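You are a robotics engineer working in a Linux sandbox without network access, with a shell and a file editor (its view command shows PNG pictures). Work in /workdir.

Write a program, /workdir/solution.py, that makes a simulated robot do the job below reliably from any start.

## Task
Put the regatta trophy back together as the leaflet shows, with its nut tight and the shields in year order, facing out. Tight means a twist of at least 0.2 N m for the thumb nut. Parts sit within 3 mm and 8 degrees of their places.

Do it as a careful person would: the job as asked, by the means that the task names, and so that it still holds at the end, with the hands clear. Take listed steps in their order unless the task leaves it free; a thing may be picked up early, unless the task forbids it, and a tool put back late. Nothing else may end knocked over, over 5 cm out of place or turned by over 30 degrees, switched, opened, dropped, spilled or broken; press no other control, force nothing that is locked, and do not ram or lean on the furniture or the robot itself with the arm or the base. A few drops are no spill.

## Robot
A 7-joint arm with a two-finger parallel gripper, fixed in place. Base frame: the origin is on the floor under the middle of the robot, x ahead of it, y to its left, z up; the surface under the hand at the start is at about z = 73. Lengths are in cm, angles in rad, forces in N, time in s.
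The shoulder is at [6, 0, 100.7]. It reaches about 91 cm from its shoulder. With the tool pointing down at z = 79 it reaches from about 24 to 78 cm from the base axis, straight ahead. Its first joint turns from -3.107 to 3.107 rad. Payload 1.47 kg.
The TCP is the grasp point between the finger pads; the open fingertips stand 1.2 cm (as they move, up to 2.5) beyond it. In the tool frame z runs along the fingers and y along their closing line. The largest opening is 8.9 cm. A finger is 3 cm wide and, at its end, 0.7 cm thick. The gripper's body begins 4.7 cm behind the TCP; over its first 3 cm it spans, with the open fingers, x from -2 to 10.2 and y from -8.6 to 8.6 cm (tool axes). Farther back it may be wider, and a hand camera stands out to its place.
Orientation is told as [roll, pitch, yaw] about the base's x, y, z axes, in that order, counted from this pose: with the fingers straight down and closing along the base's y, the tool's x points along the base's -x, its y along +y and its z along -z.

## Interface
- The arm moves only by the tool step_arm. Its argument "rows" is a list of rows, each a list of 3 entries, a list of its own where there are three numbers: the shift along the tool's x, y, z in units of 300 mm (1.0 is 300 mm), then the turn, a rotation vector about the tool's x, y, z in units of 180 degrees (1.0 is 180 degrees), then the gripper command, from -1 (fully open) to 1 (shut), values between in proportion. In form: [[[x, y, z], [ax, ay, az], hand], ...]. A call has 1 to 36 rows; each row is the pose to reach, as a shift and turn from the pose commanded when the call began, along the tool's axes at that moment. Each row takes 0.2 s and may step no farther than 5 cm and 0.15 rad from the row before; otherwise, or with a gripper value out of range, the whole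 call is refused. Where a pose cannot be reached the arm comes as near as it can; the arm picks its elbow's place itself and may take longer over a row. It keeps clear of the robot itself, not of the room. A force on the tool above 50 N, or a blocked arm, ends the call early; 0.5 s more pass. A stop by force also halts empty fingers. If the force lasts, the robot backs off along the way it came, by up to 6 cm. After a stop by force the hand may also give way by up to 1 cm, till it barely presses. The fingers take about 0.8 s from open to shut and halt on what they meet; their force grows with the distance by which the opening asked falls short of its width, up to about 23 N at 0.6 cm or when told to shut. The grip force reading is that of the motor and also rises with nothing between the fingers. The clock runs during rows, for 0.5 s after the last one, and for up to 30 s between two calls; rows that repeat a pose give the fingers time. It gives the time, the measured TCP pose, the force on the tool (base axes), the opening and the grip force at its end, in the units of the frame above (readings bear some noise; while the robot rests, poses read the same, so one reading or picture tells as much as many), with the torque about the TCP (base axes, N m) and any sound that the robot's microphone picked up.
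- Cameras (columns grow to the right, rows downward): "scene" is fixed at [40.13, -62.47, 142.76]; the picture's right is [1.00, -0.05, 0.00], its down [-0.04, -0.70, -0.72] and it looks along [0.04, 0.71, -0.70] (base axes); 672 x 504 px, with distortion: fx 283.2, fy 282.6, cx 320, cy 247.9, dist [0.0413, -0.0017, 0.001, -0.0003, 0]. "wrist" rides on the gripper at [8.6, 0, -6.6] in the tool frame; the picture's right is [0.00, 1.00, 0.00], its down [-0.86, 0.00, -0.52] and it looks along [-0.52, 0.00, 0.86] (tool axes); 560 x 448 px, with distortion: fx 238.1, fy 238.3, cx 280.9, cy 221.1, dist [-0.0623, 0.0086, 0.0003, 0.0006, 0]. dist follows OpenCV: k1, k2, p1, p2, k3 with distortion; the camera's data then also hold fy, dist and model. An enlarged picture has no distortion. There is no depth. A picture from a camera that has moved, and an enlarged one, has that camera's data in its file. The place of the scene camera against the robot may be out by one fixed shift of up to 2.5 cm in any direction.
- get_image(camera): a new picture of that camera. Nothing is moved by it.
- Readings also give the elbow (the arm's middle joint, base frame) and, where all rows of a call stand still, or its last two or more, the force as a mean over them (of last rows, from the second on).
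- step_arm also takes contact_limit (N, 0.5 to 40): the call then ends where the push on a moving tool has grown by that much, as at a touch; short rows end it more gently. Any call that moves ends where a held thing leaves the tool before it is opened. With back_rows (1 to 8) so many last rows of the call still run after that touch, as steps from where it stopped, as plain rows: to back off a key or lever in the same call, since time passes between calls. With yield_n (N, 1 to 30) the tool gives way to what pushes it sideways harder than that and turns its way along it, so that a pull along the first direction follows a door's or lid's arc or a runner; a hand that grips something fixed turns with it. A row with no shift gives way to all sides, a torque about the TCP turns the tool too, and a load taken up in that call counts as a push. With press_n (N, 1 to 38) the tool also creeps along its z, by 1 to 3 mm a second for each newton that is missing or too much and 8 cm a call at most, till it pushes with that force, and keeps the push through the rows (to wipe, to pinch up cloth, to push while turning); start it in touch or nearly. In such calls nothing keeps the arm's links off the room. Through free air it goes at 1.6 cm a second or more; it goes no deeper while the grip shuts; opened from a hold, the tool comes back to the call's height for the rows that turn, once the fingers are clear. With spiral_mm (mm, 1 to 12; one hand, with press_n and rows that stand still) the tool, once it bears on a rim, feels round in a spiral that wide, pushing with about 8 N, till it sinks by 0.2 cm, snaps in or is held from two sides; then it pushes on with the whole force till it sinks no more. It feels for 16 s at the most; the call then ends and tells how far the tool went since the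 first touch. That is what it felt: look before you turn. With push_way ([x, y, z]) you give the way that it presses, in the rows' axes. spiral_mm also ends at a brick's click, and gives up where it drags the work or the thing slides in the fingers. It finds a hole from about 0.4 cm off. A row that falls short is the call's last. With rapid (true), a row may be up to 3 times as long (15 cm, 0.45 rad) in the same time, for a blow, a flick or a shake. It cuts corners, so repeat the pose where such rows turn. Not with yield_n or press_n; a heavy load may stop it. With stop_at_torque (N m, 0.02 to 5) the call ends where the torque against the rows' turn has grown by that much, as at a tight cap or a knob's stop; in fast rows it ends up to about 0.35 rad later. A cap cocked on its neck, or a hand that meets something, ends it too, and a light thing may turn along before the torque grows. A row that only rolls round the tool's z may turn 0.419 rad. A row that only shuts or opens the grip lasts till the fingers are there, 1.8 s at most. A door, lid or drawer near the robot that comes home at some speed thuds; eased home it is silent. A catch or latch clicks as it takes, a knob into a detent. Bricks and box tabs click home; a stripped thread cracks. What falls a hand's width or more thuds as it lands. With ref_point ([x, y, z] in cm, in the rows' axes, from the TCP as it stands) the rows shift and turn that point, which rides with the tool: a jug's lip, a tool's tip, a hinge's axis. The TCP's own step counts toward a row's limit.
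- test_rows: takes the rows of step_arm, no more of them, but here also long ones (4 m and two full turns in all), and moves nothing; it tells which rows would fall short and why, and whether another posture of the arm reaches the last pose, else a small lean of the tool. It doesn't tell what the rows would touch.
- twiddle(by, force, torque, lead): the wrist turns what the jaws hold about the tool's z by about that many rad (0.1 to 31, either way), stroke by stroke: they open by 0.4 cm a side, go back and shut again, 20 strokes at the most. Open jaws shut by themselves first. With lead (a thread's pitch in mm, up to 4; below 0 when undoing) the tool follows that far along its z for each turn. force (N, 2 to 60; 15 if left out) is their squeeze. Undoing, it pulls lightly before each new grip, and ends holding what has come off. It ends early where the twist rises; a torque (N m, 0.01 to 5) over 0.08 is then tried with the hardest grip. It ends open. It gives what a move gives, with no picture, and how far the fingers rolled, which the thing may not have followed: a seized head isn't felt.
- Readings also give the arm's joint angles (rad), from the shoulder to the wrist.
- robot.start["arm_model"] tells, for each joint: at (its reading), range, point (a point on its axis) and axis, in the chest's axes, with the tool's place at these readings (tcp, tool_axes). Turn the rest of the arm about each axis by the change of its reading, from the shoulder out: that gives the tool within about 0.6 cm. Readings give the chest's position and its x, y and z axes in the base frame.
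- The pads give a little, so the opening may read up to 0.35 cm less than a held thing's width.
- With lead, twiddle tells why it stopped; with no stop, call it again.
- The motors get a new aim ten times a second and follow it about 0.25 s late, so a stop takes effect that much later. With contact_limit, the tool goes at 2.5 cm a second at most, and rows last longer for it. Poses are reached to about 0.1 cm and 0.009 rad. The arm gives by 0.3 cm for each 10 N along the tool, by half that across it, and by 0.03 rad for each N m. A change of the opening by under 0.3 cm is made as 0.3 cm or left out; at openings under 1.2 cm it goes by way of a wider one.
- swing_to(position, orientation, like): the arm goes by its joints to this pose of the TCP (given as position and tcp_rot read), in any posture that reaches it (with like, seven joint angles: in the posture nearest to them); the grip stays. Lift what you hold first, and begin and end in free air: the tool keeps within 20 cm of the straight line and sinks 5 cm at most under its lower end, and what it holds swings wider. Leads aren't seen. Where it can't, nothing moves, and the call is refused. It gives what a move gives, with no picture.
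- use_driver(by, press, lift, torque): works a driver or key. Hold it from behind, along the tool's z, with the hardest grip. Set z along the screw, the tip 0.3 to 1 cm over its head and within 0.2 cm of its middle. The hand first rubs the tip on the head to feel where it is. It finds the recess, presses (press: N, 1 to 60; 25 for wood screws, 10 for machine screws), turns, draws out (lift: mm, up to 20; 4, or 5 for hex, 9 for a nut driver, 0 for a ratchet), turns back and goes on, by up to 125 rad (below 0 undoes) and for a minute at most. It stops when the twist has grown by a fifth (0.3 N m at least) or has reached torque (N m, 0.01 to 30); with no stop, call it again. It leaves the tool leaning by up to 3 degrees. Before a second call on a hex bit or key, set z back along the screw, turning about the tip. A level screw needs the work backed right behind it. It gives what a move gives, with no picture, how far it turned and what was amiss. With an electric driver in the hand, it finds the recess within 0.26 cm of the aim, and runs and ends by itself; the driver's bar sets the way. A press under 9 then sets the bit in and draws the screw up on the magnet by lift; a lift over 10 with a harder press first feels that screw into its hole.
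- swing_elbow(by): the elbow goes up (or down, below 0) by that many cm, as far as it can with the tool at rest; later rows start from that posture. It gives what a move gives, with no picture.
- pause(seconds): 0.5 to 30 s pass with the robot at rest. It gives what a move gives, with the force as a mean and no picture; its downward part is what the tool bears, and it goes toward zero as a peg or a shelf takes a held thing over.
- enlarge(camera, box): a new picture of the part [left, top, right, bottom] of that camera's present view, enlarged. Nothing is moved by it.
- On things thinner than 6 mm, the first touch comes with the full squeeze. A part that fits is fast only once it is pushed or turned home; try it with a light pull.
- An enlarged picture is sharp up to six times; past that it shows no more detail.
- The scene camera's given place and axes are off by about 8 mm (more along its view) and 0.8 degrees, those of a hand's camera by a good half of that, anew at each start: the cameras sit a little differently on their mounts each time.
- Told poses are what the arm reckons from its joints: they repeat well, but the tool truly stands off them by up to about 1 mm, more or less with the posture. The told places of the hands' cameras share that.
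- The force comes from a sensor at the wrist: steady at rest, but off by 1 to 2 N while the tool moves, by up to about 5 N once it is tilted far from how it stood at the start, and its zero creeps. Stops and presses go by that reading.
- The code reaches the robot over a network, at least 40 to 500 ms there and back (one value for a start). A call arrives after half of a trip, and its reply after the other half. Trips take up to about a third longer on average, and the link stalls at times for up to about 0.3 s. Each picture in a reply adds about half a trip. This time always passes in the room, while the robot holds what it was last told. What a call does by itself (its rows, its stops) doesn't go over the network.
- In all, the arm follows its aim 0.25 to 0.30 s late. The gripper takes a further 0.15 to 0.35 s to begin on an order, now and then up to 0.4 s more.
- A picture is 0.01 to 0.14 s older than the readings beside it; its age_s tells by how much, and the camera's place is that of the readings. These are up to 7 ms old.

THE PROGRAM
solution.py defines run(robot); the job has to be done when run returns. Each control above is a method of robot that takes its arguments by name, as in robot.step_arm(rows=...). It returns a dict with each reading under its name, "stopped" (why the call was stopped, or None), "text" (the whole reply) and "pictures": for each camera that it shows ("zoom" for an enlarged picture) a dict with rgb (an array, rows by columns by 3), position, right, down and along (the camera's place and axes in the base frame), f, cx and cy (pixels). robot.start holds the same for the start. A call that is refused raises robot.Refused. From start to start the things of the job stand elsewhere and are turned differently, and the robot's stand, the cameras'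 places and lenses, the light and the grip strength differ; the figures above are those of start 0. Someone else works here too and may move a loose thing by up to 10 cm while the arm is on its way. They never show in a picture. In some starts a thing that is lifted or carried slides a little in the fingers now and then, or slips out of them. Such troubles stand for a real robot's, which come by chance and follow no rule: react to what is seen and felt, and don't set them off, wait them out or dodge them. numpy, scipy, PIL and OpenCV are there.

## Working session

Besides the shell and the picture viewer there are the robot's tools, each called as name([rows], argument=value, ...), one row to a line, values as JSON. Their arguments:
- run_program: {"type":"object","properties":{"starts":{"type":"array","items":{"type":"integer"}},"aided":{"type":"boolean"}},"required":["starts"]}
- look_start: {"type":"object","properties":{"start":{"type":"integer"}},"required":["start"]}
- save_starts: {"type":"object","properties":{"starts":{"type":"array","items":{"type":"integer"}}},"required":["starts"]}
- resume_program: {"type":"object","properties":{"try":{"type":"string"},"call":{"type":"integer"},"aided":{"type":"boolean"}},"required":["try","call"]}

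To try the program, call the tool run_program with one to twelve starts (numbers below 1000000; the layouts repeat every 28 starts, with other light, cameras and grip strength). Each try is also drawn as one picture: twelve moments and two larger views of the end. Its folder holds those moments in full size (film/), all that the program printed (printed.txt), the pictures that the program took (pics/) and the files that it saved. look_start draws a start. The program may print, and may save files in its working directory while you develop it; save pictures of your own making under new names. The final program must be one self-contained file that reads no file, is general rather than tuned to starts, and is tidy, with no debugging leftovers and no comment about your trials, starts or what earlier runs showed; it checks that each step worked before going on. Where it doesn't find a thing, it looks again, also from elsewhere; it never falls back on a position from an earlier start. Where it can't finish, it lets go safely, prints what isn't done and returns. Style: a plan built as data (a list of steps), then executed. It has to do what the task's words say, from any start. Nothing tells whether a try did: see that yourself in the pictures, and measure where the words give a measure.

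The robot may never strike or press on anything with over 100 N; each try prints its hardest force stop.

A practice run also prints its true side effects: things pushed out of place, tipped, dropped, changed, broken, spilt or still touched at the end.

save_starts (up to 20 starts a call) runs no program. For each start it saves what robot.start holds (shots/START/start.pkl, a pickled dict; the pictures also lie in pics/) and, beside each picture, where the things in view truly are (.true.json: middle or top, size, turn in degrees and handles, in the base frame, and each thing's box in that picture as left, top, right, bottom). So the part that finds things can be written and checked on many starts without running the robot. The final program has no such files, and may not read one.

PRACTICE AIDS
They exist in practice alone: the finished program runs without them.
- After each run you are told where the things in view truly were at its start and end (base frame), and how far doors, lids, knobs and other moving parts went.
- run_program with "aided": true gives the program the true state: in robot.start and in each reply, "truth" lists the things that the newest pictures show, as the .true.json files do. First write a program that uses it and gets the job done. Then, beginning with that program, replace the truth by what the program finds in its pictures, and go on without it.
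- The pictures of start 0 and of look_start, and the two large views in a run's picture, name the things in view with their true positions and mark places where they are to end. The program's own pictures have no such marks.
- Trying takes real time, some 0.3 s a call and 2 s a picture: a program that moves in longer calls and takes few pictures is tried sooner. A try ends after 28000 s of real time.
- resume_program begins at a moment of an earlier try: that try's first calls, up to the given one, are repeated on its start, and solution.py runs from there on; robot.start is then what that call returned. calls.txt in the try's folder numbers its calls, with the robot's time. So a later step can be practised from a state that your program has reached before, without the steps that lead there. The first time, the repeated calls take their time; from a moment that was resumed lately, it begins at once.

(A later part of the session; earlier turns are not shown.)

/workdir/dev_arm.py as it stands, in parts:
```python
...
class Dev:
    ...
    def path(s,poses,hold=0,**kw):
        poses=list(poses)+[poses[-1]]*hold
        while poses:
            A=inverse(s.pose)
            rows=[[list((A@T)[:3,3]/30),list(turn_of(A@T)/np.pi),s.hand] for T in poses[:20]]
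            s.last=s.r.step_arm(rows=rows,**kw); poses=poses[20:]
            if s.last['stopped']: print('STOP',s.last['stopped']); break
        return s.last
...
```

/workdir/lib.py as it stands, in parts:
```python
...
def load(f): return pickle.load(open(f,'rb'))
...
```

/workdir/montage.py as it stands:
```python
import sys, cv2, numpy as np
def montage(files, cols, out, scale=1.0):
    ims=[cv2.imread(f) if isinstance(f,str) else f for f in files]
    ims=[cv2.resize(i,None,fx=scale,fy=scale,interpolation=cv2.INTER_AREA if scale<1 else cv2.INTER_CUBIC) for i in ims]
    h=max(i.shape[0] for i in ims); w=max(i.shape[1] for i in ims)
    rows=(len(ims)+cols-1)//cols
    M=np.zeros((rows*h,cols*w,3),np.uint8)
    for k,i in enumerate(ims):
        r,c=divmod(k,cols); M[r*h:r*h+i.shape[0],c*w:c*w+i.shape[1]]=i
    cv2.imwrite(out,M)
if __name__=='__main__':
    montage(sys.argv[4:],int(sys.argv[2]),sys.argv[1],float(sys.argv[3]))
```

```bash
cd /workdir; cat src/d_parts.py src/e_view.py
```

```text
# ---------------------------------------------------------------- the hand

def fingertips(width):
    """How far the fingertips stand beyond the TCP at this opening."""
    return float(np.sqrt(5.5 ** 2 - (width / 2 - 0.9) ** 2) - 3.0)


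@lru_cache(maxsize=None)
def fingers(width):
    inner, tip = width / 2, fingertips(width)
    pad = plate([(-1.3, tip), (1.3, tip), (1.6, tip - 0.3), (1.6, tip - 3.9), (-1.6, tip - 3.9),
                 (-1.6, tip - 0.3)], 0.35) + (0, inner + 0.35, 0)
    back = box(0.85, (inner + 0.7, inner + 1.25), (tip - 4.0, tip - 0.8))
    link = np.vstack([box(1.3, (inner + 0.4, inner + 1.6), (tip - 4.9, tip - 3.9)),
                      box(1.3, (1.4, 2.8), (-6.5, -6.0))])
    knuckle = np.vstack([box(0.7, (inner + 0.9, inner + 1.6), (tip - 4.9, tip - 3.9)),
                         box(0.7, (inner + 1.6, min(inner + 5.2, 8.6)), (tip - 8.2, tip - 5.7))])
    return Shape([solid * (1, side, 1) for solid in (pad, back, link, knuckle) for side in (1, -1)],
                 spacing=0.4)


GRIPPER = Shape([np.vstack([oblong(0, 0, 2.1, 4.8, -4.7), oblong(0, 0, 2.5, 5.1, -7.0),
                            oblong(0, 0, 3.7, 4.3, -15.5)]),
                 turned((4.0, -15.5), (4.8, -26.0), count=12),
                 box((-5.5, -3.2), 1.7, (-12.4, -8.1)),
                 box(1.0, 5.5, (-17.5, -15.5)),
                 plate([(7.2, -7.5), (9.6, -6.1), (11.3, -8.9), (8.9, -10.3)], 1.4),
                 plate([(3.3, -12.0), (3.9, -12.9), (8.6, -9.4), (8.0, -8.5)], 0.6)], spacing=0.6)

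Grip = namedtuple("Grip", "tool width cost")


def pinches(x, low, width, yaws=(0, np.pi), leans=(0, 15, 35, 45, -15, -30), across=0.0):
    """Grips with the pads' middle at x and their lowest point at `low`, in the thing's frame."""
    grips = []
    for yaw in yaws:
        for lean in np.radians(leans):
            height = low + 1.6 * np.cos(lean) + 1.6 * abs(np.sin(lean)) - 0.12 * abs(np.sin(2 * lean))
            tool = tool_pose((x, across, height), yaw, lean) @ pose((0, 0, 1.6 - fingertips(width)))
            grips.append(Grip(tool, width, abs(lean) + 0.1 * (lean < 0)))
    return grips


# ---------------------------------------------------------------- the things

class Kind(namedtuple("Kind", "shape grips round", defaults=((), False))):
    """A sort of thing.  The origin of its frame is where it bears on what carries it."""


def ring(profile, hole, low):
    top, width = profile[-1][1], 2 * max(radius for radius, _ in profile)
    shape = Shape([turned(*profile)], [(circle(hole, top, 24), UP)], spacing=0.15)
    return Kind(shape, pinches(0, low, width, [0]), True)


def rod(start, end, radius):
    """A round bar between two points of the x-z plane."""
    (x, z), (far_x, far_z) = start, end
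    lie = pose((x, 0, z), (0, np.arctan2(far_x - x, far_z - z), 0))
    return apply(lie, turned((radius, 0), (radius, np.hypot(far_x - x, far_z - z)), count=20))


def tab(half_width, depth):
    return np.vstack([box(half_width, 0.2, (0.15 - depth, 0)), oblong(0, 0, half_width, 0.1, -depth)])


DECK = np.array([(x, side * y, 2.6) for side in (1, -1) for x, y in
                 ((-10.9, 0), (-8.8, 1.23), (-6.05, 2.12), (-2.5, 2.63), (1.55, 2.79), (5.5, 2.59), (9.25, 2.07))])
KEEL = DECK * (0.84, 0.675, 0) + (0.43, 0, 0)

PLINTH = Kind(Shape([np.vstack([oblong(0, 0, 11.8, 6.3, 0), oblong(0, 0, 11.2, 5.7, 3.4)]),
                     np.vstack([box(0.39, 0.39, (3.4, 13.0)), oblong(0, 0, 0.29, 0.29, 13.25)]) + (0, 0.7, 0),
                     turned((0.3, 13.25), (0.3, 14.35), (0.2, 14.5), count=20) + (0, 0.7, 0)],
                    [(oblong(4.2 * i, -4.5, 1.24, 0.36, 3.4), UP) for i in range(-2, 3)], spacing=0.2))
STRIP = Kind(Shape([box(14.0, 2.5, (0, 2.0))]))
BLOCK = Kind(Shape([box(10.5, 4.5, (0, 4.4))]))
LEAFLET = Kind(Shape([np.vstack([oblong(0, -9.55, 21.0, 0.1, 0), oblong(0, 9.55, 21.0, 0.1, 26.5)])],
                     spacing=0.6))
TIER = ring([(2.9, 0), (2.9, 1.2), (2.6, 1.8)], 0.62, 0.25)
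BELL = ring([(2.3, 0), (2.3, 0.9), (1.4, 1.6)], 0.62, 0.22)
COLUMN = ring([(1.3, 0), (1.3, 2.6)], 0.62, 1.1)
DISC = ring([(1.7, 0), (2.5, 0.4), (2.5, 1.2)], 0.62, 0.3)
NUT = ring([(0.8, 0), (1.35, 0.4), (1.35, 1.4)], 0.33, 0.35)
HULL = Kind(Shape([np.vstack([DECK, KEEL])],
                  [(oblong(x, 0, half_x, half_y, 2.6), UP) for x, half_x, half_y in
                   ((-6.0, 0.85, 0.26), (-2.9, 0.76, 0.26), (0, 0.48, 0.48), (7.6, 0.85, 0.26))], spacing=0.15),
            pinches(0.6, 0.8, 5.5))
SHIELD = Kind(Shape([plate([(-1.1, 0), (1.1, 0), (1.7, 1.0), (1.7, 3.2), (-1.7, 3.2), (-1.7, 1.0)], 0.19),
                     tab(1.1, 1.2)], spacing=0.12),
              pinches(0, 1.0, 0.4))
RUDDER = Kind(Shape([box(1.05, 0.48, (0, 1.57)), rod((-1.05, 0.92), (-3.6, 1.19), 0.18), tab(0.8, 4.0)],
                    spacing=0.12),
              pinches(0, 0.3, 1.0))
MAINSAIL = Kind(Shape([box(0.89, 0.38, (0, 0.38)), rod((0, 0.38), (0, 13.6), 0.29),
                       rod((0.29, 2.2), (8.15, 2.2), 0.17), tab(0.7, 2.2),
                       plate([(0.29, 2.36), (7.86, 2.36), (5.05, 8.02), (0.84, 13.03), (0.29, 13.03)], 0.145)],
                      spacing=0.15),
                pinches(2.2, 7.3, 0.3))
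JIB = Kind(Shape([box(0.97, 0.38, (0, 0.38)), tab(0.8, 2.2),
                  plate([(-0.85, 0.38), (0.85, 0.38), (1.9, 1.3), (1.9, 10.05), (-4.0, 1.3)], 0.15)], spacing=0.15),
           pinches(0.4, 7.3, 0.3) + pinches(0, 5.0, 0.3))


class Thing(Frame):
    """One thing on the table, where it is believed to be."""

    def __init__(self, name, kind):
        super().__init__()
        self.name, self.kind, self.shape = name, kind, kind.shape


# ---------------------------------------------------------------- pictures

EDGE = 0.03  # the slope of log brightness, per pixel, that half counts as an edge


class View(Frame):
    """A picture and its camera.  `mount` is how the camera truly sits against its told pose."""

    def __init__(self, picture, mount, hand=(), things=()):
        told = np.eye(4)
        axes = np.array([picture["right"], picture["down"], picture["along"]]).T
        told[:3, :3], told[:3, 3] = Rotation.from_matrix(axes).as_matrix(), picture["position"]
        super().__init__(told)
        self.mount, self.hand, self.things = mount, hand, things
        self.rgb = np.ascontiguousarray(picture["rgb"])
        self.tone = cv2.GaussianBlur(np.log(self.rgb.astype(np.float32) + 25), (0, 0), 0.8)
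        self.size = np.array(self.rgb.shape[1::-1])
        self.focal = np.array([picture["f"], picture.get("fy", picture["f"])])
        self.centre = np.array([picture["cx"], picture["cy"]])
        self.dist = picture.get("dist")

    @property
    def camera(self):
        return self.local @ self.mount.local

    @property
    def eye(self):
        return self.camera[:3, 3]

    def project(self, points, camera=None):
        q = apply(inverse(self.camera if camera is None else camera), points)
        flat = q[..., :2] / np.maximum(q[..., 2:], 0.3 * np.abs(q[..., :2]).max(-1, keepdims=True) + 1e-6)
        if self.dist is not None:
            r2 = (flat ** 2).sum(-1, keepdims=True)
            flat = flat * (1 + self.dist[0] * r2 + self.dist[1] * r2 ** 2)
        return flat * self.focal + self.centre

    def shows(self, points, own=None):
        """Which of these points are in the picture with nothing known before them."""
        pixels = self.project(points)
        free = ((pixels >= 3) & (pixels <= self.size - 4)).all(1)
        held = own is not None and not isinstance(own.chain[-1], Thing)
        screens = [(shape, T, -0.05 if held else 0.12) for shape, T in self.hand]
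        screens += [(thing.shape, thing.pose, -0.02) for thing in self.things if thing is not own]
        for shape, T, margin in screens:
            back = inverse(T)
            free[free] = ~shape.hides(apply(back, points[free]), apply(back, self.eye), margin)
        return free

    def pixel_size(self, point):
        return float(np.linalg.norm(point - self.eye) / self.focal[0])

    @staticmethod
    def read(image, pixels):
        pixels = pixels.astype(np.float32)
        return cv2.remap(image, pixels[..., 0], pixels[..., 1], cv2.INTER_LINEAR,
                         borderMode=cv2.BORDER_REPLICATE)

    def colours(self, thing, points):
        """The colours at those of a thing's points that show."""
        points = apply(thing.pose, points)
        points = points[self.shows(points)]
        if not len(points):
            return np.zeros((0, 3))
        return self.read(self.rgb, self.project(points)[None])[0].astype(float)

    def outline(self, thing):
        """The thing's edge points that show, their weights, pixels and normals in the picture."""
        shape, T = thing.shape, thing.pose
        index = shape.seen_from(apply(inverse(T), self.eye))
        index = index[self.shows(apply(T, shape.points[index]), thing)]
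        points = apply(T, shape.points[index])
        pixels = self.project(points)
        along = self.project(points + 0.01 * shape.along[index] @ T[:3, :3].T) - pixels
        length = np.minimum(np.linalg.norm(along, axis=1) * shape.lengths[index] / 0.01, 8.0)
        return points, length / 4, pixels, unit(along)[:, ::-1] * (1, -1)

    def edges_near(self, pixels, normals, reach):
        """For each pixel, how far along its normal the likeliest edge lies, and how clear it is."""
        offsets = np.arange(-int(2 * reach) - 2, int(2 * reach) + 2.1, 0.5)
        sideways = normals[:, ::-1] * (1, -1)
        line = pixels[:, None] + offsets[None, :, None] * normals[:, None]
        profile = sum(self.read(self.tone, line + s * sideways[:, None]) for s in (-2, 0, 2)) / 3
        slope = np.linalg.norm(profile[:, 4:] - profile[:, :-4], axis=2) / 2
        offsets = offsets[3:-3]
        before, here, after = slope[:, :-2], slope[:, 1:-1], slope[:, 2:]
        strength = here ** 2 / (here ** 2 + EDGE ** 2)
        merit = ((here >= before) & (here > after)) * strength * here ** 0.25 \
            * np.exp(-0.5 * (offsets / reach) ** 2)
        rows, best = np.arange(len(pixels)), merit.argmax(1)
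        a, b, c = before[rows, best], here[rows, best], after[rows, best]
        fine = 0.25 * (a - c) / np.minimum(a - 2 * b + c, -1e-9)
        return offsets[best] + np.clip(fine, -0.25, 0.25), strength[rows, best] * (merit[rows, best] > 0)

    def support(self, thing):
        """The share of the thing's visible edges that the picture bears out."""
        points, weight, pixels, normals = self.outline(thing)
        if len(points) < 6:
            return 0.0
        reach = max(1.2, 0.05 / self.pixel_size(points.mean(0)))
        offset, clear = self.edges_near(pixels, normals, reach)
        return float((weight * clear * np.exp(-0.5 * (offset / reach) ** 2)).sum() / weight.sum())


def fit(sights, slack, reaches=(0.4, 0.25, 0.15, 0.08, 0.05, 0.05)):
    """Moves frames so that the things' edges fall on the edges in the pictures.

    sights lists (view, thing) pairs.  slack gives, for each frame that may move, how far it is
    likely to be from its home along and about its three axes.
    """
    frames = list(slack)
    stiffness = np.concatenate([1 / np.square(slack[frame]) for frame in frames])
    for distance in reaches:
        strays = [inverse(frame.home) @ frame.local for frame in frames]
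        normal = np.diag(stiffness)
        pull = -stiffness * np.concatenate([np.r_[D[:3, 3], turn_of(D)] for D in strays])
        for view, thing in sights:
            points, weight, pixels, normals = view.outline(thing)
            if len(points) < 4:
                continue
            reach = max(1.5, distance / view.pixel_size(points.mean(0)))
            offset, clear = view.edges_near(pixels, normals, reach)
            weight = weight * clear / (1 + (offset / reach) ** 2) ** 2 / (4 + reach ** 2 / 4)
            slope = np.stack([((view.project(points + nudge) - pixels) * normals).sum(1)
                              for nudge in 1e-3 * np.eye(3)], axis=1) / 1e-3
            movers = [(frame, frame.pose, 1) for frame in thing.chain]
            movers += [(view, view.local, -1), (view.mount, view.camera, -1)]
            J = np.zeros((len(points), len(stiffness)))
            for frame, T, sign in movers:
                if frame in slack:
                    axes, k = T[:3, :3] @ strays[frames.index(frame)][:3, :3].T, 6 * frames.index(frame)
                    J[:, k:k + 6] = sign * np.c_[slope @ axes, np.cross(points - T[:3, 3], slope) @ axes]
            normal += J.T @ (J * weight[:, None])
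            pull += J.T @ (weight * offset)
        for frame, D, step in zip(frames, strays, np.linalg.solve(normal, pull).reshape(-1, 6)):
            frame.local = frame.home @ pose(D[:3, 3] + step[:3], step[3:]) @ pose(turn=turn_of(D))
```

```bash
cd /workdir; cat src/f_motion.py src/g_sight.py
```

```text
# ---------------------------------------------------------------- moving

Stance = namedtuple("Stance", "tool angles cost")  # the angles are those for the raised pose


class Arm:
    """Moves the hand among the things whose places are known."""

    def __init__(self, robot):
        self.robot, self.linkage = robot, Linkage(robot.start)
        self.hand, self.jaws = Frame(), -1.0
        self.things, self.load = [], None
        self.note(robot.start)

    def note(self, reading):
        T = pose(reading["position"])
        T[:3, :3] = Rotation.from_euler("xyz", reading["tcp_rot"]).as_matrix()
        self.hand.put(T @ DOWNWARD)
        self.reading, self.angles = reading, np.array(reading["joint angles"])
        self.width = round(max(reading["width"], 0.0), 1)
        return reading["stopped"]

    def move(self, T, step=3.0, **options):
        """Goes straight to a pose.  Gives the reason if it is stopped on the way."""
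        while True:
            D = inverse(self.hand.pose) @ T
            shift, turn = D[:3, 3], turn_of(D)
            count = int(max(np.linalg.norm(shift) / step, np.linalg.norm(turn) / 0.1)) + 1
            parts = [min(k / count, 1.0) for k in range(1, count + 2)][:36]
            rows = [[list(part * shift / 30), list(part * turn / np.pi), self.jaws] for part in parts]
            stopped = self.note(self.robot.step_arm(rows=rows, **options))
            if stopped or parts[-1] == 1.0:
                return stopped

    def rise(self, height, step=3.0):
        return self.move(raised(self.hand.pose, height), step)

    def set_jaws(self, width):
        self.jaws = float(np.clip(1 - (width - 0.07) / 4.44, -1, 1))
        return self.note(self.robot.step_arm(rows=[[[0, 0, 0], [0, 0, 0], self.jaws]] * 3))

    def clearance(self, T, width, angles=None, loaded=False, most=3.0):
        """The least gap between the room's things and the arm with its tool at T."""
        bodies = [(GRIPPER, T, 0.5), (fingers(round(width, 1)), T, 0.0)]
        if loaded and self.load:
            bodies.append((self.load.shape, T @ inverse(self.hand.pose) @ self.load.pose, 0.0))
        standing = [thing for thing in self.things if thing is not self.load]
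        for shape, A, spare in bodies:
            most = min(most, apply(A, shape.vertices)[:, 2].min() - TABLE - spare + 0.3)
            for thing in standing:
                most = distance_between(shape, A, thing.shape, thing.pose, most + spare) - spare
        if angles is not None:
            joints = self.linkage.forward(angles)[1]
            links = np.vstack([np.linspace(joints[3], joints[5], 10), np.linspace(joints[5], joints[6], 4)])
            most = min(most, links[:, 2].min() - TABLE - 7.0)
            for thing in standing:
                most = thing.shape.distance(apply(inverse(thing.pose), links), most + 7.0) - 7.0
        return most

    def stance(self, T, width, rise):
        """How the arm can come straight down on T from `rise` above it; or None."""
        gap = min(self.clearance(raised(T, height), width, most=1.0)
                  for height in np.linspace(0, rise, int(rise / 2) + 2))
        if gap < 0.2:
            return None
        options = []
        for swivel in (0.0, 0.4, -0.4, 0.8, -0.8):
            low = self.linkage.solve(T, swivel)
            high = None if low is None else self.linkage.solve(raised(T, rise), swivel, low)
            ease = min(self.linkage.ease(low), self.linkage.ease(high))
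            if ease > 0.1 and abs(high[6] - low[6]) < 1 and self.clearance(T, width, low) > 0.2:
                cost = 3 * max(0.3 - ease, 0) + 0.5 * abs(swivel) + 2 * max(0.45 - gap, 0)
                options.append(Stance(T, high, cost + 0.02 * abs(high[6])))
            if ease > 0.3 or (low is None and not swivel):
                break
        return min(options, key=lambda option: option.cost, default=None)

    def aloft(self, angles, height):
        """A posture over the given one with hand and load that high above the table; or None."""
        T = self.linkage.forward(angles)[0]
        bodies = [(GRIPPER, T), (fingers(self.width), T)]
        if self.load:
            bodies.append((self.load.shape, T @ inverse(self.hand.pose) @ self.load.pose))
        lowest = min(apply(A, shape.vertices)[:, 2].min() for shape, A in bodies)
        if lowest >= TABLE + height:
            return angles
        inward = np.r_[unit(self.linkage.shoulder[:2] - T[:2, 3]), 0]
        for pull in (0, 4, -4, 8, -8, 12, 18):
            above = pose(pull * inward) @ raised(T, TABLE + height - lowest)
            found = self.linkage.solve(above, angles[2], angles)
            if found is not None:
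                found[6] = np.clip(angles[6] + wrap(found[6] - angles[6]), -2.9, 2.9)
            if self.linkage.ease(found) > 0.1:
                return found
        return None

    def route(self, goal):
        """Postures that lead to the goal with room to spare on the way."""
        def room(angles):
            return self.clearance(self.linkage.forward(angles)[0], self.width, angles, True)

        def legs(postures, length):
            for a, b in zip(postures, postures[1:]):
                count = int(np.ceil((np.abs(b - a) * (1, 1, 1, 1, 0.5, 0.5, 0.25)).max() / length))
                yield from np.linspace(a, b, count + 1)[1:]

        needed = 0.8 * min(room(self.angles), room(goal)) - 0.1
        nearby = gap_between(self.hand.pose, self.linkage.forward(goal)[0])[0] < 8
        for height in (0,) * nearby + (10, 15, 20, 25, 30, 35):
            postures = [self.angles, self.aloft(self.angles, height), self.aloft(goal, height), goal]
            if all(angles is not None for angles in postures) \
                    and all(room(angles) >= needed for angles in legs(postures, 0.03)):
                return list(legs(postures, 0.7))
        raise Trouble("no free way for the arm")

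    def travel(self, T, angles):
        """Swings through free air to a pose."""
        postures = self.route(angles)
        for posture, A in zip(postures, [self.linkage.forward(p)[0] for p in postures[:-1]] + [T]):
            turn = Rotation.from_matrix((A @ DOWNWARD)[:3, :3]).as_euler("xyz")
            try:
                stopped = self.note(self.robot.swing_to(position=list(A[:3, 3]), orientation=list(turn),
                                                        like=list(posture)))
            except self.robot.Refused as refusal:
                raise Trouble(f"the arm cannot swing there: {refusal}") from None
            if stopped:
                raise Trouble(stopped)


# ---------------------------------------------------------------- seeing

STANDING = (0.5, 0.5, 0.04, 0.002, 0.002, 0.05)  # slack of a thing on the table
SEATED = (0.06, 0.06, 0.02, 0.03, 0.03, 0.03)  # slack of a part in its seat
WOBBLE = (0.04, 0.04, 0.04, 0.001, 0.001, 0.001)  # slack of a told camera pose
MOUNTING = (0.8, 0.8, 0.8, 0.01, 0.01, 0.01)  # slack of the camera on its bracket


class Eye:
    """The camera on the hand."""

    def __init__(self, arm):
        self.arm, self.mount = arm, Frame()
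        self.lens = View(arm.robot.start["pictures"]["wrist"], self.mount)
        self.on_tool = inverse(arm.hand.pose) @ self.lens.local

    def look(self, points=None, margin=0.0):
        """A new picture; enlarged to these points and a margin round them, if they are given."""
        arm = self.arm
        if points is None:
            picture = arm.robot.get_image(camera="wrist")["pictures"]["wrist"]
        else:
            around = (points[:, None] + margin * np.vstack([np.eye(3), -np.eye(3)])).reshape(-1, 3)
            pixels = self.lens.project(around, arm.hand.pose @ self.on_tool @ self.mount.local)
            low, high = np.clip([pixels.min(0), pixels.max(0)], 0, self.lens.size)
            half = self.lens.size * max(((high - low) / self.lens.size).max(), 0.2) / 2
            middle = np.clip((low + high) / 2, half, self.lens.size - half)
            corners = [int(value) for value in np.r_[middle - half, middle + half]]
            picture = arm.robot.enlarge(camera="wrist", box=corners)["pictures"]["zoom"]
        return View(picture, self.mount, [(fingers(arm.width), arm.hand.pose)], arm.things)

    def aim(self, point, distance, yaw, lean):
        """The tool pose from which the point shows at this distance, clear of the fingers."""
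        T = tool_pose((0, 0, 0), yaw, lean)
        camera = T @ self.on_tool
        T[:3, 3] = point - apply(camera, distance * unit(np.array([0.0, -0.25, 1.0])))
        return T

    def visit(self, point, distance, yaw, leans):
        """Takes the camera to where it sees the point, if the arm can get there."""
        for lean in leans:
            T = self.aim(point, distance, yaw, lean)
            stance = self.arm.stance(T, self.arm.width, 0.0)
            if stance and self.arm.clearance(T, self.arm.width, stance.angles, True) > 2.0:
                self.arm.travel(T, stance.angles)
                self.arm.move(T)
                return True
        return False

    def calibrate(self, plinth):
        """Finds how the camera sits on its bracket, from looks at the plinth from all sides."""
        views = []
        heading = self.arm.linkage.bearing(plinth.pose[:3, 3])
        for turn, lean in ((0.9, 0), (1.6, 0.5), (2.4, -0.1), (3.14, 0.6), (3.9, -0.1), (4.7, 0.5), (5.4, 0)):
            if not self.visit(apply(plinth.pose, (0, 0, 4)), 27, heading + turn, (lean, 0.2)):
                continue
            view = self.look(apply(plinth.pose, plinth.shape.vertices), 1.5)
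            tries = []
            for x, y, _ in [(0, 0, 0), *circle(1.3, 0, 8)]:
                view.local = pose((x, y, 0)) @ view.home
                fit([(view, plinth)], {view: (1, 1, 1, 0.02, 0.02, 0.02)}, (1.0, 0.7, 0.5, 0.3, 0.2, 0.1))
                tries.append((view.support(plinth), view.local))
            support, view.local = max(tries, key=lambda attempt: attempt[0])
            if support > 0.5:
                views.append(view)
                slack = {self.mount: MOUNTING, plinth: (3, 3, 0.03, 0.001, 0.001, 0.1)}
                fit([(view, plinth) for view in views], slack | dict.fromkeys(views, WOBBLE), (0.1, 0.1, 0.05))
        if len(views) < 3:
            raise Trouble("the plinth did not show well enough to set up the camera")
```

```bash
cd /workdir; cat src/h_job.py dev_log.py dev_run.py lib.py
```

```text
# ---------------------------------------------------------------- the job

Step = namedtuple("Step", "part base seat stroke action")  # stroke: the way from first touch to the seat

PLAN = [
    Step("blue shield", "plinth", upright(0.0, -4.5, 3.4), 1.2, "slot"),
    Step("white shield", "plinth", upright(-4.2, -4.5, 3.4), 1.2, "slot"),
    Step("red shield", "plinth", upright(-8.4, -4.5, 3.4), 1.2, "slot"),
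    Step("yellow shield", "plinth", upright(4.2, -4.5, 3.4), 1.2, "slot"),
    Step("green shield", "plinth", upright(8.4, -4.5, 3.4), 1.2, "slot"),
    Step("round tier", "plinth", upright(0, 0.7, 3.4), 11.1, "thread"),
    Step("bell foot", "plinth", upright(0, 0.7, 5.2), 9.3, "thread"),
    Step("column", "plinth", upright(0, 0.7, 6.8), 7.7, "thread"),
    Step("sea disc", "plinth", upright(0, 0.7, 9.4), 5.1, "thread"),
    Step("hull", "plinth", upright(0, 0.7, 10.6), 3.9, "thread"),
    Step("thumb nut", "plinth", upright(0, 0.7, 13.2), 1.3, "screw"),
    Step("rudder", "hull", upright(7.6, 0, 2.6), 4.0, "slot"),
    Step("mainsail", "hull", upright(-2.9, 0, 2.6), 2.2, "slot"),
    Step("jib", "hull", upright(-6.0, 0, 2.6), 2.2, "slot"),
]
KINDS = {"plinth": PLINTH, "strip": STRIP, "block": BLOCK, "leaflet": LEAFLET, "round tier": TIER,
         "bell foot": BELL, "column": COLUMN, "sea disc": DISC, "hull": HULL, "thumb nut": NUT,
         "rudder": RUDDER, "mainsail": MAINSAIL, "jib": JIB,
         **{f"{colour} shield": SHIELD for colour in ("red", "white", "blue", "yellow", "green")}}
HELD = (0.08, 0.04, 0.08, 0.01, 0.015, 0.015)
SLID = (0.2, 0.04, 0.2, 0.01, 0.06, 0.015)
PLAY = 1.6  # how much wider than a part the jaws open


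def level(T, grip):
    """The pose turned upright about the point where it is gripped."""
    point = grip.tool[:3, 3]
    return upright(*apply(T, point), yaw_of(T)) @ pose(-point)


class Job:
    def __init__(self, robot):
        self.robot, self.arm = robot, Arm(robot)
        self.eye = Eye(self.arm)
        self.things = {name: Thing(name, kind) for name, kind in KINDS.items()}
        self.hold = Frame()

    def group(self, thing):
        """The things that stand together with this one."""
        return [other for other in self.arm.things if other.chain[-1] is thing.chain[-1]]

    def top(self, thing):
        return max(apply(other.pose, other.shape.vertices)[:, 2].max() for other in self.group(thing))

    def pick_rise(self, part, T, width):
        lowest = apply(T, fingers(round(width, 1)).vertices)[:, 2].min()
        return max(self.top(part) + 2.0 - lowest, 6.0)

    def place_rise(self, part, base, goal):
        return self.top(base) + 1.5 - apply(goal, part.shape.vertices)[:, 2].min()

    def best_stance(self, part, where, tool, width, rise):
        spins = np.arange(16) * np.pi / 8 if part.kind.round else [0.0]
        stances = [self.arm.stance(where @ upright(yaw=spin) @ tool, width, rise) for spin in spins]
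        return min(filter(None, stances), key=lambda stance: stance.cost, default=None)

    def choose_grip(self, part, base, goal):
        best, least = None, np.inf
        for grip in sorted(part.kind.grips, key=lambda grip: grip.cost):
            if grip.cost >= least:
                break
            width = grip.width + PLAY
            rise = self.pick_rise(part, part.pose @ grip.tool, width)
            pick = self.best_stance(part, level(part.pose, grip), grip.tool, width, rise)
            place = pick and self.best_stance(part, goal, grip.tool, width, self.place_rise(part, base, goal))
            if place and grip.cost + pick.cost + place.cost < least:
                best, least = (grip, pick, rise), grip.cost + pick.cost + place.cost
        if best is None:
            raise Trouble(f"no grip on the {part.name} serves")
        return best

    def refit(self, view, thing, reaches=(0.6, 0.4, 0.25, 0.15, 0.08, 0.05, 0.05)):
        group = self.group(thing)
        slack = {other: STANDING if other.parent is None else SEATED for other in group}
        fit([(view, other) for other in group], slack, reaches)

    def refit_load(self, view):
        part, hold = self.arm.load, self.hold
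        fit([(view, part)], {hold: HELD}, (0.2, 0.12, 0.08, 0.05, 0.05))
        best = view.support(part), hold.home, hold.local
        if best[0] < 0.7:
            home = hold.home
            down = -self.arm.hand.pose[2, :3]
            for slide in (0.0, 0.3, 0.6, 0.9):
                for turn in (-0.1, 0, 0.1):
                    hold.put(pose(slide * down, (0, turn, 0)) @ home, self.arm.hand)
                    fit([(view, part)], {hold: SLID}, (0.3, 0.2, 0.12, 0.08, 0.05, 0.05))
                    if view.support(part) > best[0] + 0.03:
                        best = view.support(part), hold.local, hold.local
            D = inverse(home) @ best[2]
            print("  SLIDE?", round(best[0], 2), D[:3, 3], np.degrees(turn_of(D)))
        _, hold.home, hold.local = best

    def fetch(self, part, base, goal):
        arm = self.arm
        grip, pick, rise = self.choose_grip(part, base, goal)
        spin = inverse(level(part.pose, grip)) @ pick.tool @ inverse(grip.tool)
        arm.set_jaws(grip.width + PLAY)
        arm.travel(raised(pick.tool, rise), pick.angles)
        arm.move(raised(pick.tool, rise))
        view = self.eye.look(apply(part.pose, part.shape.vertices), 2.5)
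        self.refit(view, part)
        log("pick", view, [part] + ([part.parent] if part.parent else []), cost=float(grip.cost))
        if view.support(part) < 0.5:
            raise Trouble("not seen")
        tool = level(part.pose, grip) @ spin @ grip.tool
        arm.move(raised(tool, rise))
        arm.move(raised(tool, 4.0))
        stopped = arm.move(tool, 0.5, contact_limit=6)
        if stopped:
            raise Trouble(stopped)
        arm.set_jaws(0.0)
        print("  width", arm.reading["width"], arm.reading["grip_force"], arm.reading["ft_force"])
        D = inverse(arm.hand.pose) @ part.pose @ spin @ grip.tool
        self.hold.put(pose((D[0, 3], 0, D[2, 3]), (0, turn_of(D)[1], 0)), arm.hand)
        part.put(inverse(grip.tool), self.hold)
        arm.load = part
        stopped = arm.rise(4.5, 1.0) or arm.rise(rise - 4.5)
        if stopped:
            raise Trouble(stopped)
        view = self.eye.look(apply(part.pose, part.shape.vertices), 1.0)
        self.refit_load(view)
        log("held", view, [part], hold=self.hold)

    def install(self, step):
        arm, part, base = self.arm, self.things[step.part], self.things[step.base]
        self.fetch(part, base, base.pose @ step.seat)
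        goal = base.pose @ step.seat
        rise = self.place_rise(part, base, goal)
        place = self.best_stance(part, goal, inverse(part.pose) @ arm.hand.pose, arm.width + PLAY, rise)
        if place is None:
            raise Trouble("no stance")
        seat = step.seat @ upright(yaw=yaw_of(inverse(goal) @ place.tool @ inverse(arm.hand.pose) @ part.pose))

        def tool(height, shift=(0, 0)):
            return raised(base.pose @ seat @ upright(*shift), height) @ inverse(part.pose) @ arm.hand.pose

        arm.travel(raised(place.tool, rise), place.angles)
        arm.move(tool(rise))
        view = self.eye.look(apply(base.pose, base.shape.vertices), 1.0)
        self.refit(view, base)
        log("base", view, [base])
        arm.move(tool(step.stroke + 0.8))
        mouth = apply(raised(base.pose @ seat, step.stroke), part.shape.vertices)
        view = self.eye.look(np.vstack([mouth, apply(part.pose, part.shape.vertices)]), 2.5)
        self.refit(view, base, (0.15, 0.08, 0.05, 0.05))
        self.refit_load(view)
        log("near", view, [base, part], hold=self.hold)
        arm.move(tool(step.stroke + 0.3))

        def height():
            return float((inverse(base.pose @ seat) @ part.pose)[2, 3])

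        def report(word, stopped):
            print(" ", word, round(height(), 2), (inverse(base.pose @ seat) @ part.pose)[:2, 3].round(2),
                  arm.reading["ft_force"], arm.reading["wrist_torque"], (stopped or "")[:60])

        if step.action == "screw":
            report("touch", arm.move(tool(0.0), 0.1, contact_limit=3))
            for _ in range(6):
                arm.note(self.robot.twiddle(by=2.5, torque=0.3, lead=1.0))
                report("twiddle", "")
                print(arm.reading["text"][:200].split("clock")[0], "|", arm.reading["text"].split("chest axes")[-1][50:], arm.reading["stopped"])
                truth(["thumb nut", "boat hull", "trophy plinth"])
                if arm.reading["stopped"] or _ == 0:
                    break
        else:
            shift = (0, 0)
            arm.move(tool(step.stroke + 0.3, shift))
            stopped = arm.move(tool(step.stroke - 0.5, shift), 0.12, contact_limit=7)
            report("enter", stopped)
            for _ in range(3):
                if not stopped:
                    stopped = arm.move(tool(0.0, shift), 0.25, contact_limit=7)
                    report("down", stopped)
                if height() < 0.35:
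                    break
                t0 = arm.reading["clock"]
                arm.note(self.robot.step_arm(rows=[[[0, 0, 0], [0, 0, 0], 1]] * 3, press_n=6, spiral_mm=3,
                                             push_way=list(-arm.hand.pose[2, :3])))
                report("spiral", "")
                print("   ", (arm.reading["stopped"] or "")[:50], round(arm.reading["clock"] - t0))
                stopped = None
                shift = tuple((inverse(base.pose @ seat) @ part.pose)[:2, 3])
        arm.set_jaws(arm.width + PLAY)
        arm.load = None
        part.put(seat, base)
        arm.rise(max(self.pick_rise(part, arm.hand.pose, arm.width), 5.0))
        view = self.eye.look(apply(part.pose, part.shape.vertices), 2.5)
        self.refit(view, base)
        log("done", view, [base, part], hold=part)


# ---- development hooks
import pickle, time, traceback
DEV = {"n": 0, "truth": {}}
np.set_printoptions(precision=3, suppress=True, linewidth=170)
def draw(v, things, gamma=0.75):
    im = ((v.rgb[..., ::-1] / 255.) ** gamma * 255).astype(np.uint8).copy()
    for t in things:
        pts, w, px, n = v.outline(t)
        if not len(px): continue
        r = max(1.2, 0.05 / v.pixel_size(pts.mean(0)))
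        off, cl = v.edges_near(px, n, r)
        for p, o, c in zip(px, off, cl):
            cv2.circle(im, (int(round(p[0] * 16)), int(round(p[1] * 16))), 10, (0, 255, 0) if abs(o) < r and c > 0.4 else (255, 0, 255), -1, cv2.LINE_AA, 4)
    return im
def log(word, view, things, hold=None, **more):
    DEV["n"] += 1
    name = f"{DEV['n']:03d}_{word}_{things[0].name.split()[0]}"
    im = draw(view, things); cv2.putText(im, name, (4, 14), 0, 0.5, (0, 255, 255), 1)
    cv2.imwrite(name + ".jpg", im)
    extra = ""
    if hold is not None:
        D = inverse(hold.home) @ hold.local; extra = f"{D[:3,3].round(2)} {np.degrees(turn_of(D)).round(1)}"
    t = things[-1] if word in ("near", "done") else things[0]
    c = apply(t.pose, t.shape.middle)
    offs = [np.array(x["centre"]) - c for x in DEV.get("last_truth") or [] if t.name.split()[-1] in x["name"]]
    if offs: extra += f" true-off {min(offs, key=np.linalg.norm).round(1)}"
    print(" ", name, [round(view.support(t), 2) for t in things], extra, {k: round(v, 2) for k, v in more.items()} or "")
    job = DEV["job"]
    pickle.dump(dict(call=DEV["calls"], pic=DEV["pic"], mount=view.mount.local, hand=job.arm.hand.pose, width=job.arm.width,
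                     truth=DEV.get("last_truth"), hold=(job.hold.home, job.hold.local),
                     things={t.name: (t.home, t.local, getattr(t.parent, "name", None if t.parent is None else "hold")) for t in job.arm.things}),
                open(name + ".pkl", "wb"))
def truth(names):
    for n in names:
        for t in DEV["truth"].get(n, []): print("   T", n, t["centre"], t["yaw"], t["tilt"])
class Spy:
    def __init__(s, r): s.r = r; s.start = r.start; s.Refused = r.Refused; DEV["calls"] = 0; s.take(r.start)
    def take(s, rep):
        cur = {}
        for t in rep.get("truth") or []: cur.setdefault(t["name"], []).append(t)
        for n, ts in cur.items():
            old = DEV["truth"].get(n)
            held = DEV.get("job") and DEV["job"].arm.load
            if old and n != "year shield" and np.linalg.norm(np.subtract(old[0]["centre"], ts[0]["centre"])) > 0.45 and not (held and held.name.split()[-1] in n or held and held.name in n):
                print("   MOVED", n, old[0]["centre"], ts[0]["centre"], old[0]["yaw"], ts[0]["yaw"], ts[0]["tilt"], "call", DEV["calls"])
        if len(cur.get("year shield", [])) == 5: DEV["all_shields"] = cur["year shield"]
        DEV["truth"].update(cur); DEV["last_truth"] = rep.get("truth")
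        if rep.get("pictures"): DEV["pic"] = list(rep["pictures"].values())[0]
    def __getattr__(s, name):
        def call(**kw):
            rep = getattr(s.r, name)(**kw); DEV["calls"] += 1; s.take(rep); return rep
        return call
def from_truth(job):
    def T(n, i=0):
        t = DEV["truth"][n][i]; return upright(t["centre"][0], t["centre"][1], TABLE, np.radians(t["yaw"]))
    th = job.things
    th["plinth"].put(T("trophy plinth")); th["hull"].put(T("boat hull") @ upright(0.73))
    for n in ("round tier", "bell foot", "column", "sea disc", "thumb nut"): th[n].put(T(n))
    ys = DEV["truth"]["year shield"]
    if "sail block" not in DEV["truth"]: DEV["truth"]["sail block"] = [dict(centre=list((T("rudder") @ upright(-0.14, 3.05))[:3, 3]), yaw=DEV["truth"]["rudder"][0]["yaw"])]
    th["strip"].put(T("shield strip") if "shield strip" in DEV["truth"] else upright(*np.mean([y["centre"][:2] for y in DEV["all_shields"]], 0), TABLE, np.radians(ys[0]["yaw"]))); th["block"].put(T("sail block"))
    th["leaflet"].put(T([n for n in DEV["truth"] if "leaf" in n][0]))
    for i, c in enumerate(("white", "green", "yellow", "red", "blue")): th[c + " shield"].put(upright(5.6 * (i - 2), 0, 2), th["strip"])
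    th["mainsail"].put(pose((-8.15, 2.9, 4.4), (0, 0.03, 0)), th["block"]); th["jib"].put(upright(7.95, 2.95, 4.4), th["block"])
    th["rudder"].put(upright(1.42, -3.05, 4.4), th["block"])
    job.arm.things[:] = th.values()
def run(robot):
    robot = Spy(robot); job = DEV["job"] = Job(robot); arm = job.arm
    arm.rise(max(0, 108 - arm.hand.pose[2, 3]))
    for k, az in enumerate(np.radians([115, 80, 45, 10, -25, -60])):
        T = tool_pose((6 + 50 * np.cos(az), 50 * np.sin(az), 113), az + 1.57, -0.25); arm.travel(T, arm.linkage.solve(T)); job.eye.look()
        pickle.dump(dict(pic=DEV["pic"], hand=arm.hand.pose, width=arm.width, truth=DEV["last_truth"]), open(f"sweep{k}.pkl", "wb"))
    from_truth(job)
    pickle.dump({n: t.pose for n, t in job.things.items()}, open("true.pkl", "wb"))
    job.eye.calibrate(job.things["plinth"])
    print("mount", job.eye.mount.local[:3, 3], turn_of(job.eye.mount.local))
    strip = job.things["strip"]
    for side in (1, -1):
        if job.eye.visit(apply(strip.pose, (0, 0, 3.5)), 26, yaw_of(strip.pose) + side * 1.57, (-0.2, 0, 0.2)):
            view = job.eye.look(apply(strip.pose, strip.shape.vertices), 1.0); job.refit(view, strip); log("faces", view, job.group(strip))
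    for step in PLAN:
        for attempt in range(3):
            print(step.part, "call", DEV["calls"], "t", arm.reading["clock"])
            try: job.install(step); break
            except Trouble as e:
                print("TROUBLE", e, arm.hand.pose[:3, 3], "call", DEV["calls"], "t", arm.reading["clock"], arm.reading["text"].split("chest axes")[-1][50:])
                part = job.things[step.part]; c = apply(part.pose, part.shape.middle); print("   was at", c)
                held = arm.load is not None
                arm.set_jaws(6); arm.load = None; part.put(part.pose) if held else None; arm.rise(5)
                robot.get_image(camera="scene"); job.eye.look()
                ts = [t for n in DEV["truth"] if step.part.split()[-1] in n for t in DEV["truth"][n]]
                t = min(ts, key=lambda t: np.hypot(*(t["centre"] - c)[:2])); print("   now", {k: t[k] for k in ("centre", "yaw", "tilt", "foot_top_z")})
                if not held:
                    root = part.chain[-1]; n = [n for n in DEV["truth"] if root.name.split()[-1] in n][0]; t = DEV["truth"][n][0]
                    root.put(upright(*t["centre"][:2], TABLE, np.radians(t["yaw"])) @ upright(0.73 * (root.name == "hull"))); continue
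                if not (part.kind.round or part.name == "hull") or t["tilt"] > 3 or t["foot_top_z"][0] > 73.1: arm.things.remove(part); break
                part.put(upright(*t["centre"][:2], TABLE, np.radians(t["yaw"])) @ upright(0.73 * (part.name == "hull")))
    arm.rise(5); print("\n" * 1 + " " * 3000)
import glob, pickle, os, time, json
for f in sorted(glob.glob('/workdir/src/[a-z]_*.py')): exec(compile(open(f).read(),f,'exec'))
from montage import montage
np.set_printoptions(precision=3,suppress=True,linewidth=170)
def load(f): return pickle.load(open(f,'rb'))
def tp(d):
    T=np.eye(4); T[:3,:3]=Rotation.from_euler('xyz',d['tcp_rot']).as_matrix(); T=T@DOWNWARD; T[:3,3]=d['position']; return T
def vw(f,mount,things=()):
    d=load(f); v=View(list(d['pictures'].values())[0],mount,[(fingers(round(d['width'],1)),tp(d))],things); v.rep=d; return v
def draw(v,things,scale=1.0,gamma=0.75):
    im=((v.rgb[...,::-1]/255.)**gamma*255).astype(np.uint8)
    im=cv2.resize(im,None,fx=scale,fy=scale,interpolation=cv2.INTER_CUBIC)
    for t in things:
        pts,w,px,n=v.outline(t)
        if not len(px): continue
        r=max(1.2,0.05/v.pixel_size(pts.mean(0)))
        off,cl=v.edges_near(px,n,r)
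        for p,o,c in zip(px,off,cl):
            q=(p+0.5)*scale-0.5
            cv2.circle(im,(int(round(q[0]*16)),int(round(q[1]*16))),10,(0,255,0) if abs(o)<r and c>0.4 else (255,0,255),-1,cv2.LINE_AA,4)
    return im
M24=np.array([-0.604,-0.105,1.165,-0.007,0.004,0.009])
class FakeRobot:
    class Refused(Exception): pass
    def __init__(s,start): s.start=load(f'/workdir/shots/{start}/start.pkl'); s.start.setdefault('stopped',None)
def restore(f,start=None):
    """job and view from a dev log pickle"""
    d=load(f); start=int(f.split('_start')[1].split('/')[0])%28 if start is None else start
    job=Job(FakeRobot(start)); job.arm.hand.put(d['hand']); job.arm.width=d['width']
    job.eye.mount.local=d['mount']; job.hold.put(d['hold'][0],job.arm.hand); job.hold.local=d['hold'][1]
    for n,(home,local,par) in d['things'].items():
        t=job.things[n]; t.put(home,None if par is None else job.hold if par=='hold' else job.things[par]); t.local=local
        if par=='hold': job.arm.load=t
    job.arm.things[:]=[job.things[n] for n in d['things']]
    v=View(d['pic'],job.eye.mount,[(fingers(d['width']),d['hand'])],job.arm.things); v.d=d
    return job,v
```

```bash
cd /workdir; for s in 9 14 10 13 7 11; do echo "=== $s"; grep -E -A1 "TROUBLE|was at|now|SLIDE|MOVED|Error|Trouble" runs/014_start$s/printed.txt | cut -c1-260 | head -50; done
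```

```text
=== 9
TROUBLE no stance [40.07 12.42 84.78] call 60 t 100.6 0]]
   was at [40.38 12.09 81.95]
   now {'centre': [40.6, 12.1, 76.0], 'yaw': -37.0, 'tilt': 0, 'foot_top_z': [73.8, 78.2]}
white shield call 64 t 104.9
--
TROUBLE the held thing left the tool; the commanded pose is now the measured one [33.55 32.77 91.48] call 105 t 168.1 0]]
heard: thud
stopped: the held thing left the tool; the commanded pose is now the measured one
   was at [33.584 32.734 89.016]
   now {'centre': [34.1, 31.0, 73.2], 'yaw': -115.0, 'tilt': 90, 'foot_top_z': [73.0, 73.4]}
yellow shield call 109 t 171.7
--
TROUBLE stopped in row 6: the held thing left the tool; the commanded pose is now the measured one [26.91 21.72 83.01] call 147 t 239.9 0]]
stopped in row 6: the held thing left the tool; the commanded pose is now the measured one
   was at [26.855 21.773 80.523]
   now {'centre': [26.9, 21.8, 76.0], 'yaw': -35.0, 'tilt': 0, 'foot_top_z': [73.8, 78.2]}
round tier call 151 t 243.6
--
   MOVED bell foot [18.3, 32.8, 73.8] [19.0, 38.7, 73.8] -82.0 -83.0 0 call 188
   MOVED bell foot [19.0, 38.7, 73.8] [19.4, 42.1, 73.8] -83.0 -80.0 0 call 189
  width 0.0 22.4 [-0.3, 0.5, -0.4]
  SLIDE? 0.25 [ 0.066 -0.016 -0.028] [0.207 0.189 0.313]
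  024_held_bell [0.25] [ 0.07 -0.02 -0.03] [0.2 0.2 0.3] true-off [ 1.2  9.3 -6.2] 
TROUBLE no stance [18.56 32.33 82.05] call 193 t 335.7 0]]
   was at [18.235 32.845 80.028]
   now {'centre': [19.4, 42.1, 73.8], 'yaw': -80.0, 'tilt': 0, 'foot_top_z': [73.0, 74.6]}
bell foot call 197 t 340.2
=== 14
TROUBLE stopped in row 6: the held thing left the tool; the commanded pose is now the measured one [25.14 24.13 82.95] call 158 t 235.7 01, 0.0001, 1.0]]
stopped in row 6: the held thing left the tool; the commanded pose is now the measured one
   was at [25.177 24.105 80.561]
   now {'centre': [25.3, 24.1, 76.0], 'yaw': -40.0, 'tilt': 0, 'foot_top_z': [73.8, 78.2]}
round tier call 162 t 239.2
--
TROUBLE stopped in row 6: the held thing left the tool; the commanded pose is now the measured one [22.08 72.68 80.44] call 203 t 314.5 0]]
stopped in row 6: the held thing left the tool; the commanded pose is now the measured one
   was at [21.91  73.162 78.412]
   now {'centre': [22.1, 73.3, 73.8], 'yaw': -94.0, 'tilt': 0, 'foot_top_z': [73.0, 74.6]}
bell foot call 207 t 318.3
--
TROUBLE the held thing left the tool; the commanded pose is now the measured one [39.39 37.75 91.92] call 221 t 342.0 0.0, 1.0]]
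stopped: the held thing left the tool; the commanded pose is now the measured one
   was at [39.141 38.277 90.007]
   now {'centre': [43.7, 45.2, 73.8], 'yaw': 162.0, 'tilt': 0, 'foot_top_z': [73.0, 74.6]}
bell foot call 225 t 346.3
TROUBLE no grip on the bell foot serves [39.46 37.62 96.9 ] call 225 t 346.3 0]]
   was at [43.7 45.2 73.8]
   now {'centre': [43.7, 45.2, 73.8], 'yaw': 162.0, 'tilt': 0, 'foot_top_z': [73.0, 74.6]}
column call 229 t 350.9
=== 10
  SLIDE? 0.94 [-0.093  0.139  0.125] [-0.598 -4.122 -2.695]
  004_held_blue [0.94] [0. 0. 0.] [0. 0. 0.] true-off [ 0.3 -0.1  0.2] 
--
TROUBLE the force on the tool passed its limit at 125 N (the readings are from after the stop); the commanded pose is now the measured one [77.56  6.34 87.28] call 243 t 383.1 0]]
stops so far: 1, the hardest at 125 N
stopped: the force on the tool passed its limit at 125 N (the readings are from after the stop); the commanded pose is now the measured one
   was at [77.5  6.3 74.3]
   now {'centre': [77.5, 6.3, 74.3], 'yaw': 141.0, 'tilt': 0, 'foot_top_z': [73.0, 75.6]}
column call 247 t 386.4
--
TROUBLE stopped in row 3: the force on the tool changed by as much as was asked; the commanded pose now lies on the row's line, as far along as the tool got [77.9   6.25 84.78] call 255 t 396.9 0]]
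stops so far: 4, the hardest at 125 N
stopped in row 3: the force on the tool changed by as much as was asked; the commanded pose now lies on the row's line, as far along as the tool got
   was at [77.364  6.13  74.315]
   now {'centre': [77.5, 6.3, 74.3], 'yaw': 141.0, 'tilt': 0, 'foot_top_z': [73.0, 75.6]}
column call 259 t 399.9
TROUBLE the force on the tool passed its limit at 75 N (the readings are from after the stop); the commanded pose is now the measured one [77.79  6.38 86.61] call 261 t 403.9 0.0, 1.0]]
stops so far: 5, the hardest at 125 N
stopped: the force on the tool passed its limit at 75 N (the readings are from after the stop); the commanded pose is now the measured one
   was at [77.5  6.3 74.3]
   now {'centre': [77.5, 6.3, 74.3], 'yaw': 141.0, 'tilt': 0, 'foot_top_z': [73.0, 75.6]}
sea disc call 265 t 407.1
--
TROUBLE no grip on the rudder serves [ 59.57 -21.84  95.65] call 341 t 527.9 0]]
stops so far: 5, the hardest at 125 N
   was at [ 57.898 -56.496  76.185]
   now {'centre': [57.9, -56.5, 76.2], 'yaw': -64.0, 'tilt': 0, 'foot_top_z': [73.4, 79.0]}
rudder call 345 t 531.2
TROUBLE no grip on the rudder serves [ 59.54 -21.82 100.71] call 345 t 531.2 0]]
stops so far: 5, the hardest at 125 N
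   was at [ 57.898 -56.496  76.185]
   now {'centre': [57.9, -56.5, 76.2], 'yaw': -64.0, 'tilt': 0, 'foot_top_z': [73.4, 79.0]}
rudder call 349 t 534.2
TROUBLE no grip on the rudder serves [ 59.51 -21.82 105.6 ] call 349 t 534.2 0]]
stops so far: 5, the hardest at 125 N
   was at [ 57.898 -56.496  76.185]
   now {'centre': [57.9, -56.5, 76.2], 'yaw': -64.0, 'tilt': 0, 'foot_top_z': [73.4, 79.0]}
mainsail call 353 t 537.2
   MOVED sail block [np.float64(60.579949880661985), np.float64(-55.03713683581143), np.float64(73.0)] [60.5, -55.0, 75.2] -64.0 -64.0 0 call 355
  054_pick_mainsail [0.74, 0.8]  true-off [ 0.1 -0.1 -0. ] {'cost': 0.61}
--
  SLIDE? 0.76 [ 0.164  0.086 -0.045] [ 0.137 -4.416  1.927]
  055_held_mainsail [0.76] [0. 0. 0.] [0. 0. 0.] true-off [ 0.2 -0.3  0. ] 
--
  SLIDE? 0.84 [-0.052 -0.104  0.159] [ 0.501  6.828 -0.851]
  057_near_hull [0.22, 0.84] [0. 0. 0.] [0. 0. 0.] true-off [ 0.  -0.2  0. ] 
--
TROUBLE no grip on the jib serves [ 59.68 -23.1  104.71] call 378 t 572.4 0]]
stops so far: 5, the hardest at 125 N
   was at [ 66.159 -60.026  81.342]
=== 13
   MOVED trophy plinth [42.1, 42.4, 80.2] [38.1, 36.8, 80.2] -37.0 -37.0 0 call 20
   MOVED trophy plinth [38.1, 36.8, 80.2] [37.5, 36.0, 80.2] -37.0 -37.0 0 call 21
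Traceback (most recent call last):
--
    raise Trouble("the plinth did not show well enough to set up the camera")
<run_path>.Trouble: the plinth did not show well enough to set up the camera
=== 7
    raise Trouble(f"the arm cannot swing there: {refusal}") from None
<run_path>.Trouble: the arm cannot swing there: it found no way there; nothing moved
=== 11
    raise Trouble(f"the arm cannot swing there: {refusal}") from None
<run_path>.Trouble: the arm cannot swing there: it found no way there; nothing moved
```

```bash
cd /workdir; ls runs/014_start9 | head -30; ls runs/014_start9/pics | head; cat > tmp/sw.py <<'E'
import sys; sys.path.insert(0,'/workdir')
from lib import *
s=sys.argv[1]
fs=[]
for k in range(6):
    d=load(f'runs/014_start{s}/sweep{k}.pkl'); cv2.imwrite(f'tmp/s{k}.png',d['pic']['rgb'][...,::-1]); fs.append(f'tmp/s{k}.png')
    print(k,[t['name'] for t in d['truth']])
os.system('python montage.py tmp/m.png 3 1 '+' '.join(fs))
E
python tmp/sw.py 1
```

```text
001_faces_strip.jpg
001_faces_strip.pkl
002_faces_strip.jpg
002_faces_strip.pkl
003_pick_blue.jpg
003_pick_blue.pkl
004_held_blue.jpg
004_held_blue.pkl
005_pick_white.jpg
005_pick_white.pkl
006_held_white.jpg
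006_held_white.pkl
007_base_plinth.jpg
007_base_plinth.pkl
008_near_plinth.jpg
008_near_plinth.pkl
009_done_plinth.jpg
009_done_plinth.pkl
010_pick_red.jpg
010_pick_red.pkl
011_held_red.jpg
011_held_red.pkl
012_pick_yellow.jpg
012_pick_yellow.pkl
013_held_yellow.jpg
013_held_yellow.pkl
014_base_plinth.jpg
014_base_plinth.pkl
015_near_plinth.jpg
015_near_plinth.pkl
000_scene.json
000_scene.png
000_wrist.json
000_wrist.png
004_wrist.json
004_wrist.png
006_wrist.json
006_wrist.png
010_wrist.json
010_wrist.png
0 ['trophy plinth', 'round tier', 'bell foot', 'column', 'sea disc', 'boat hull', 'mainsail', 'jib sail', 'rudder', 'year shield', 'year shield', 'year shield', 'year shield', 'year shield', 'thumb nut']
1 ['trophy plinth', 'round tier', 'bell foot', 'column', 'sea disc', 'boat hull', 'mainsail', 'jib sail', 'rudder', 'year shield', 'year shield', 'year shield', 'year shield', 'year shield', 'thumb nut']
2 ['trophy plinth', 'round tier', 'bell foot', 'column', 'sea disc', 'boat hull', 'mainsail', 'jib sail', 'rudder', 'year shield', 'year shield', 'year shield', 'year shield', 'year shield', 'thumb nut', 'shield strip']
3 ['trophy plinth', 'round tier', 'bell foot', 'column', 'sea disc', 'boat hull', 'mainsail', 'jib sail', 'rudder', 'year shield', 'year shield', 'year shield', 'year shield', 'year shield', 'thumb nut', 'shield strip']
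4 ['trophy plinth', 'round tier', 'bell foot', 'column', 'sea disc', 'boat hull', 'mainsail', 'jib sail', 'rudder', 'year shield', 'year shield', 'year shield', 'year shield', 'year shield', 'thumb nut']
5 ['trophy plinth', 'round tier', 'bell foot', 'column', 'sea disc', 'boat hull', 'mainsail', 'jib sail', 'rudder', 'year shield', 'year shield', 'year shield', 'year shield', 'year shield', 'thumb nut']
```

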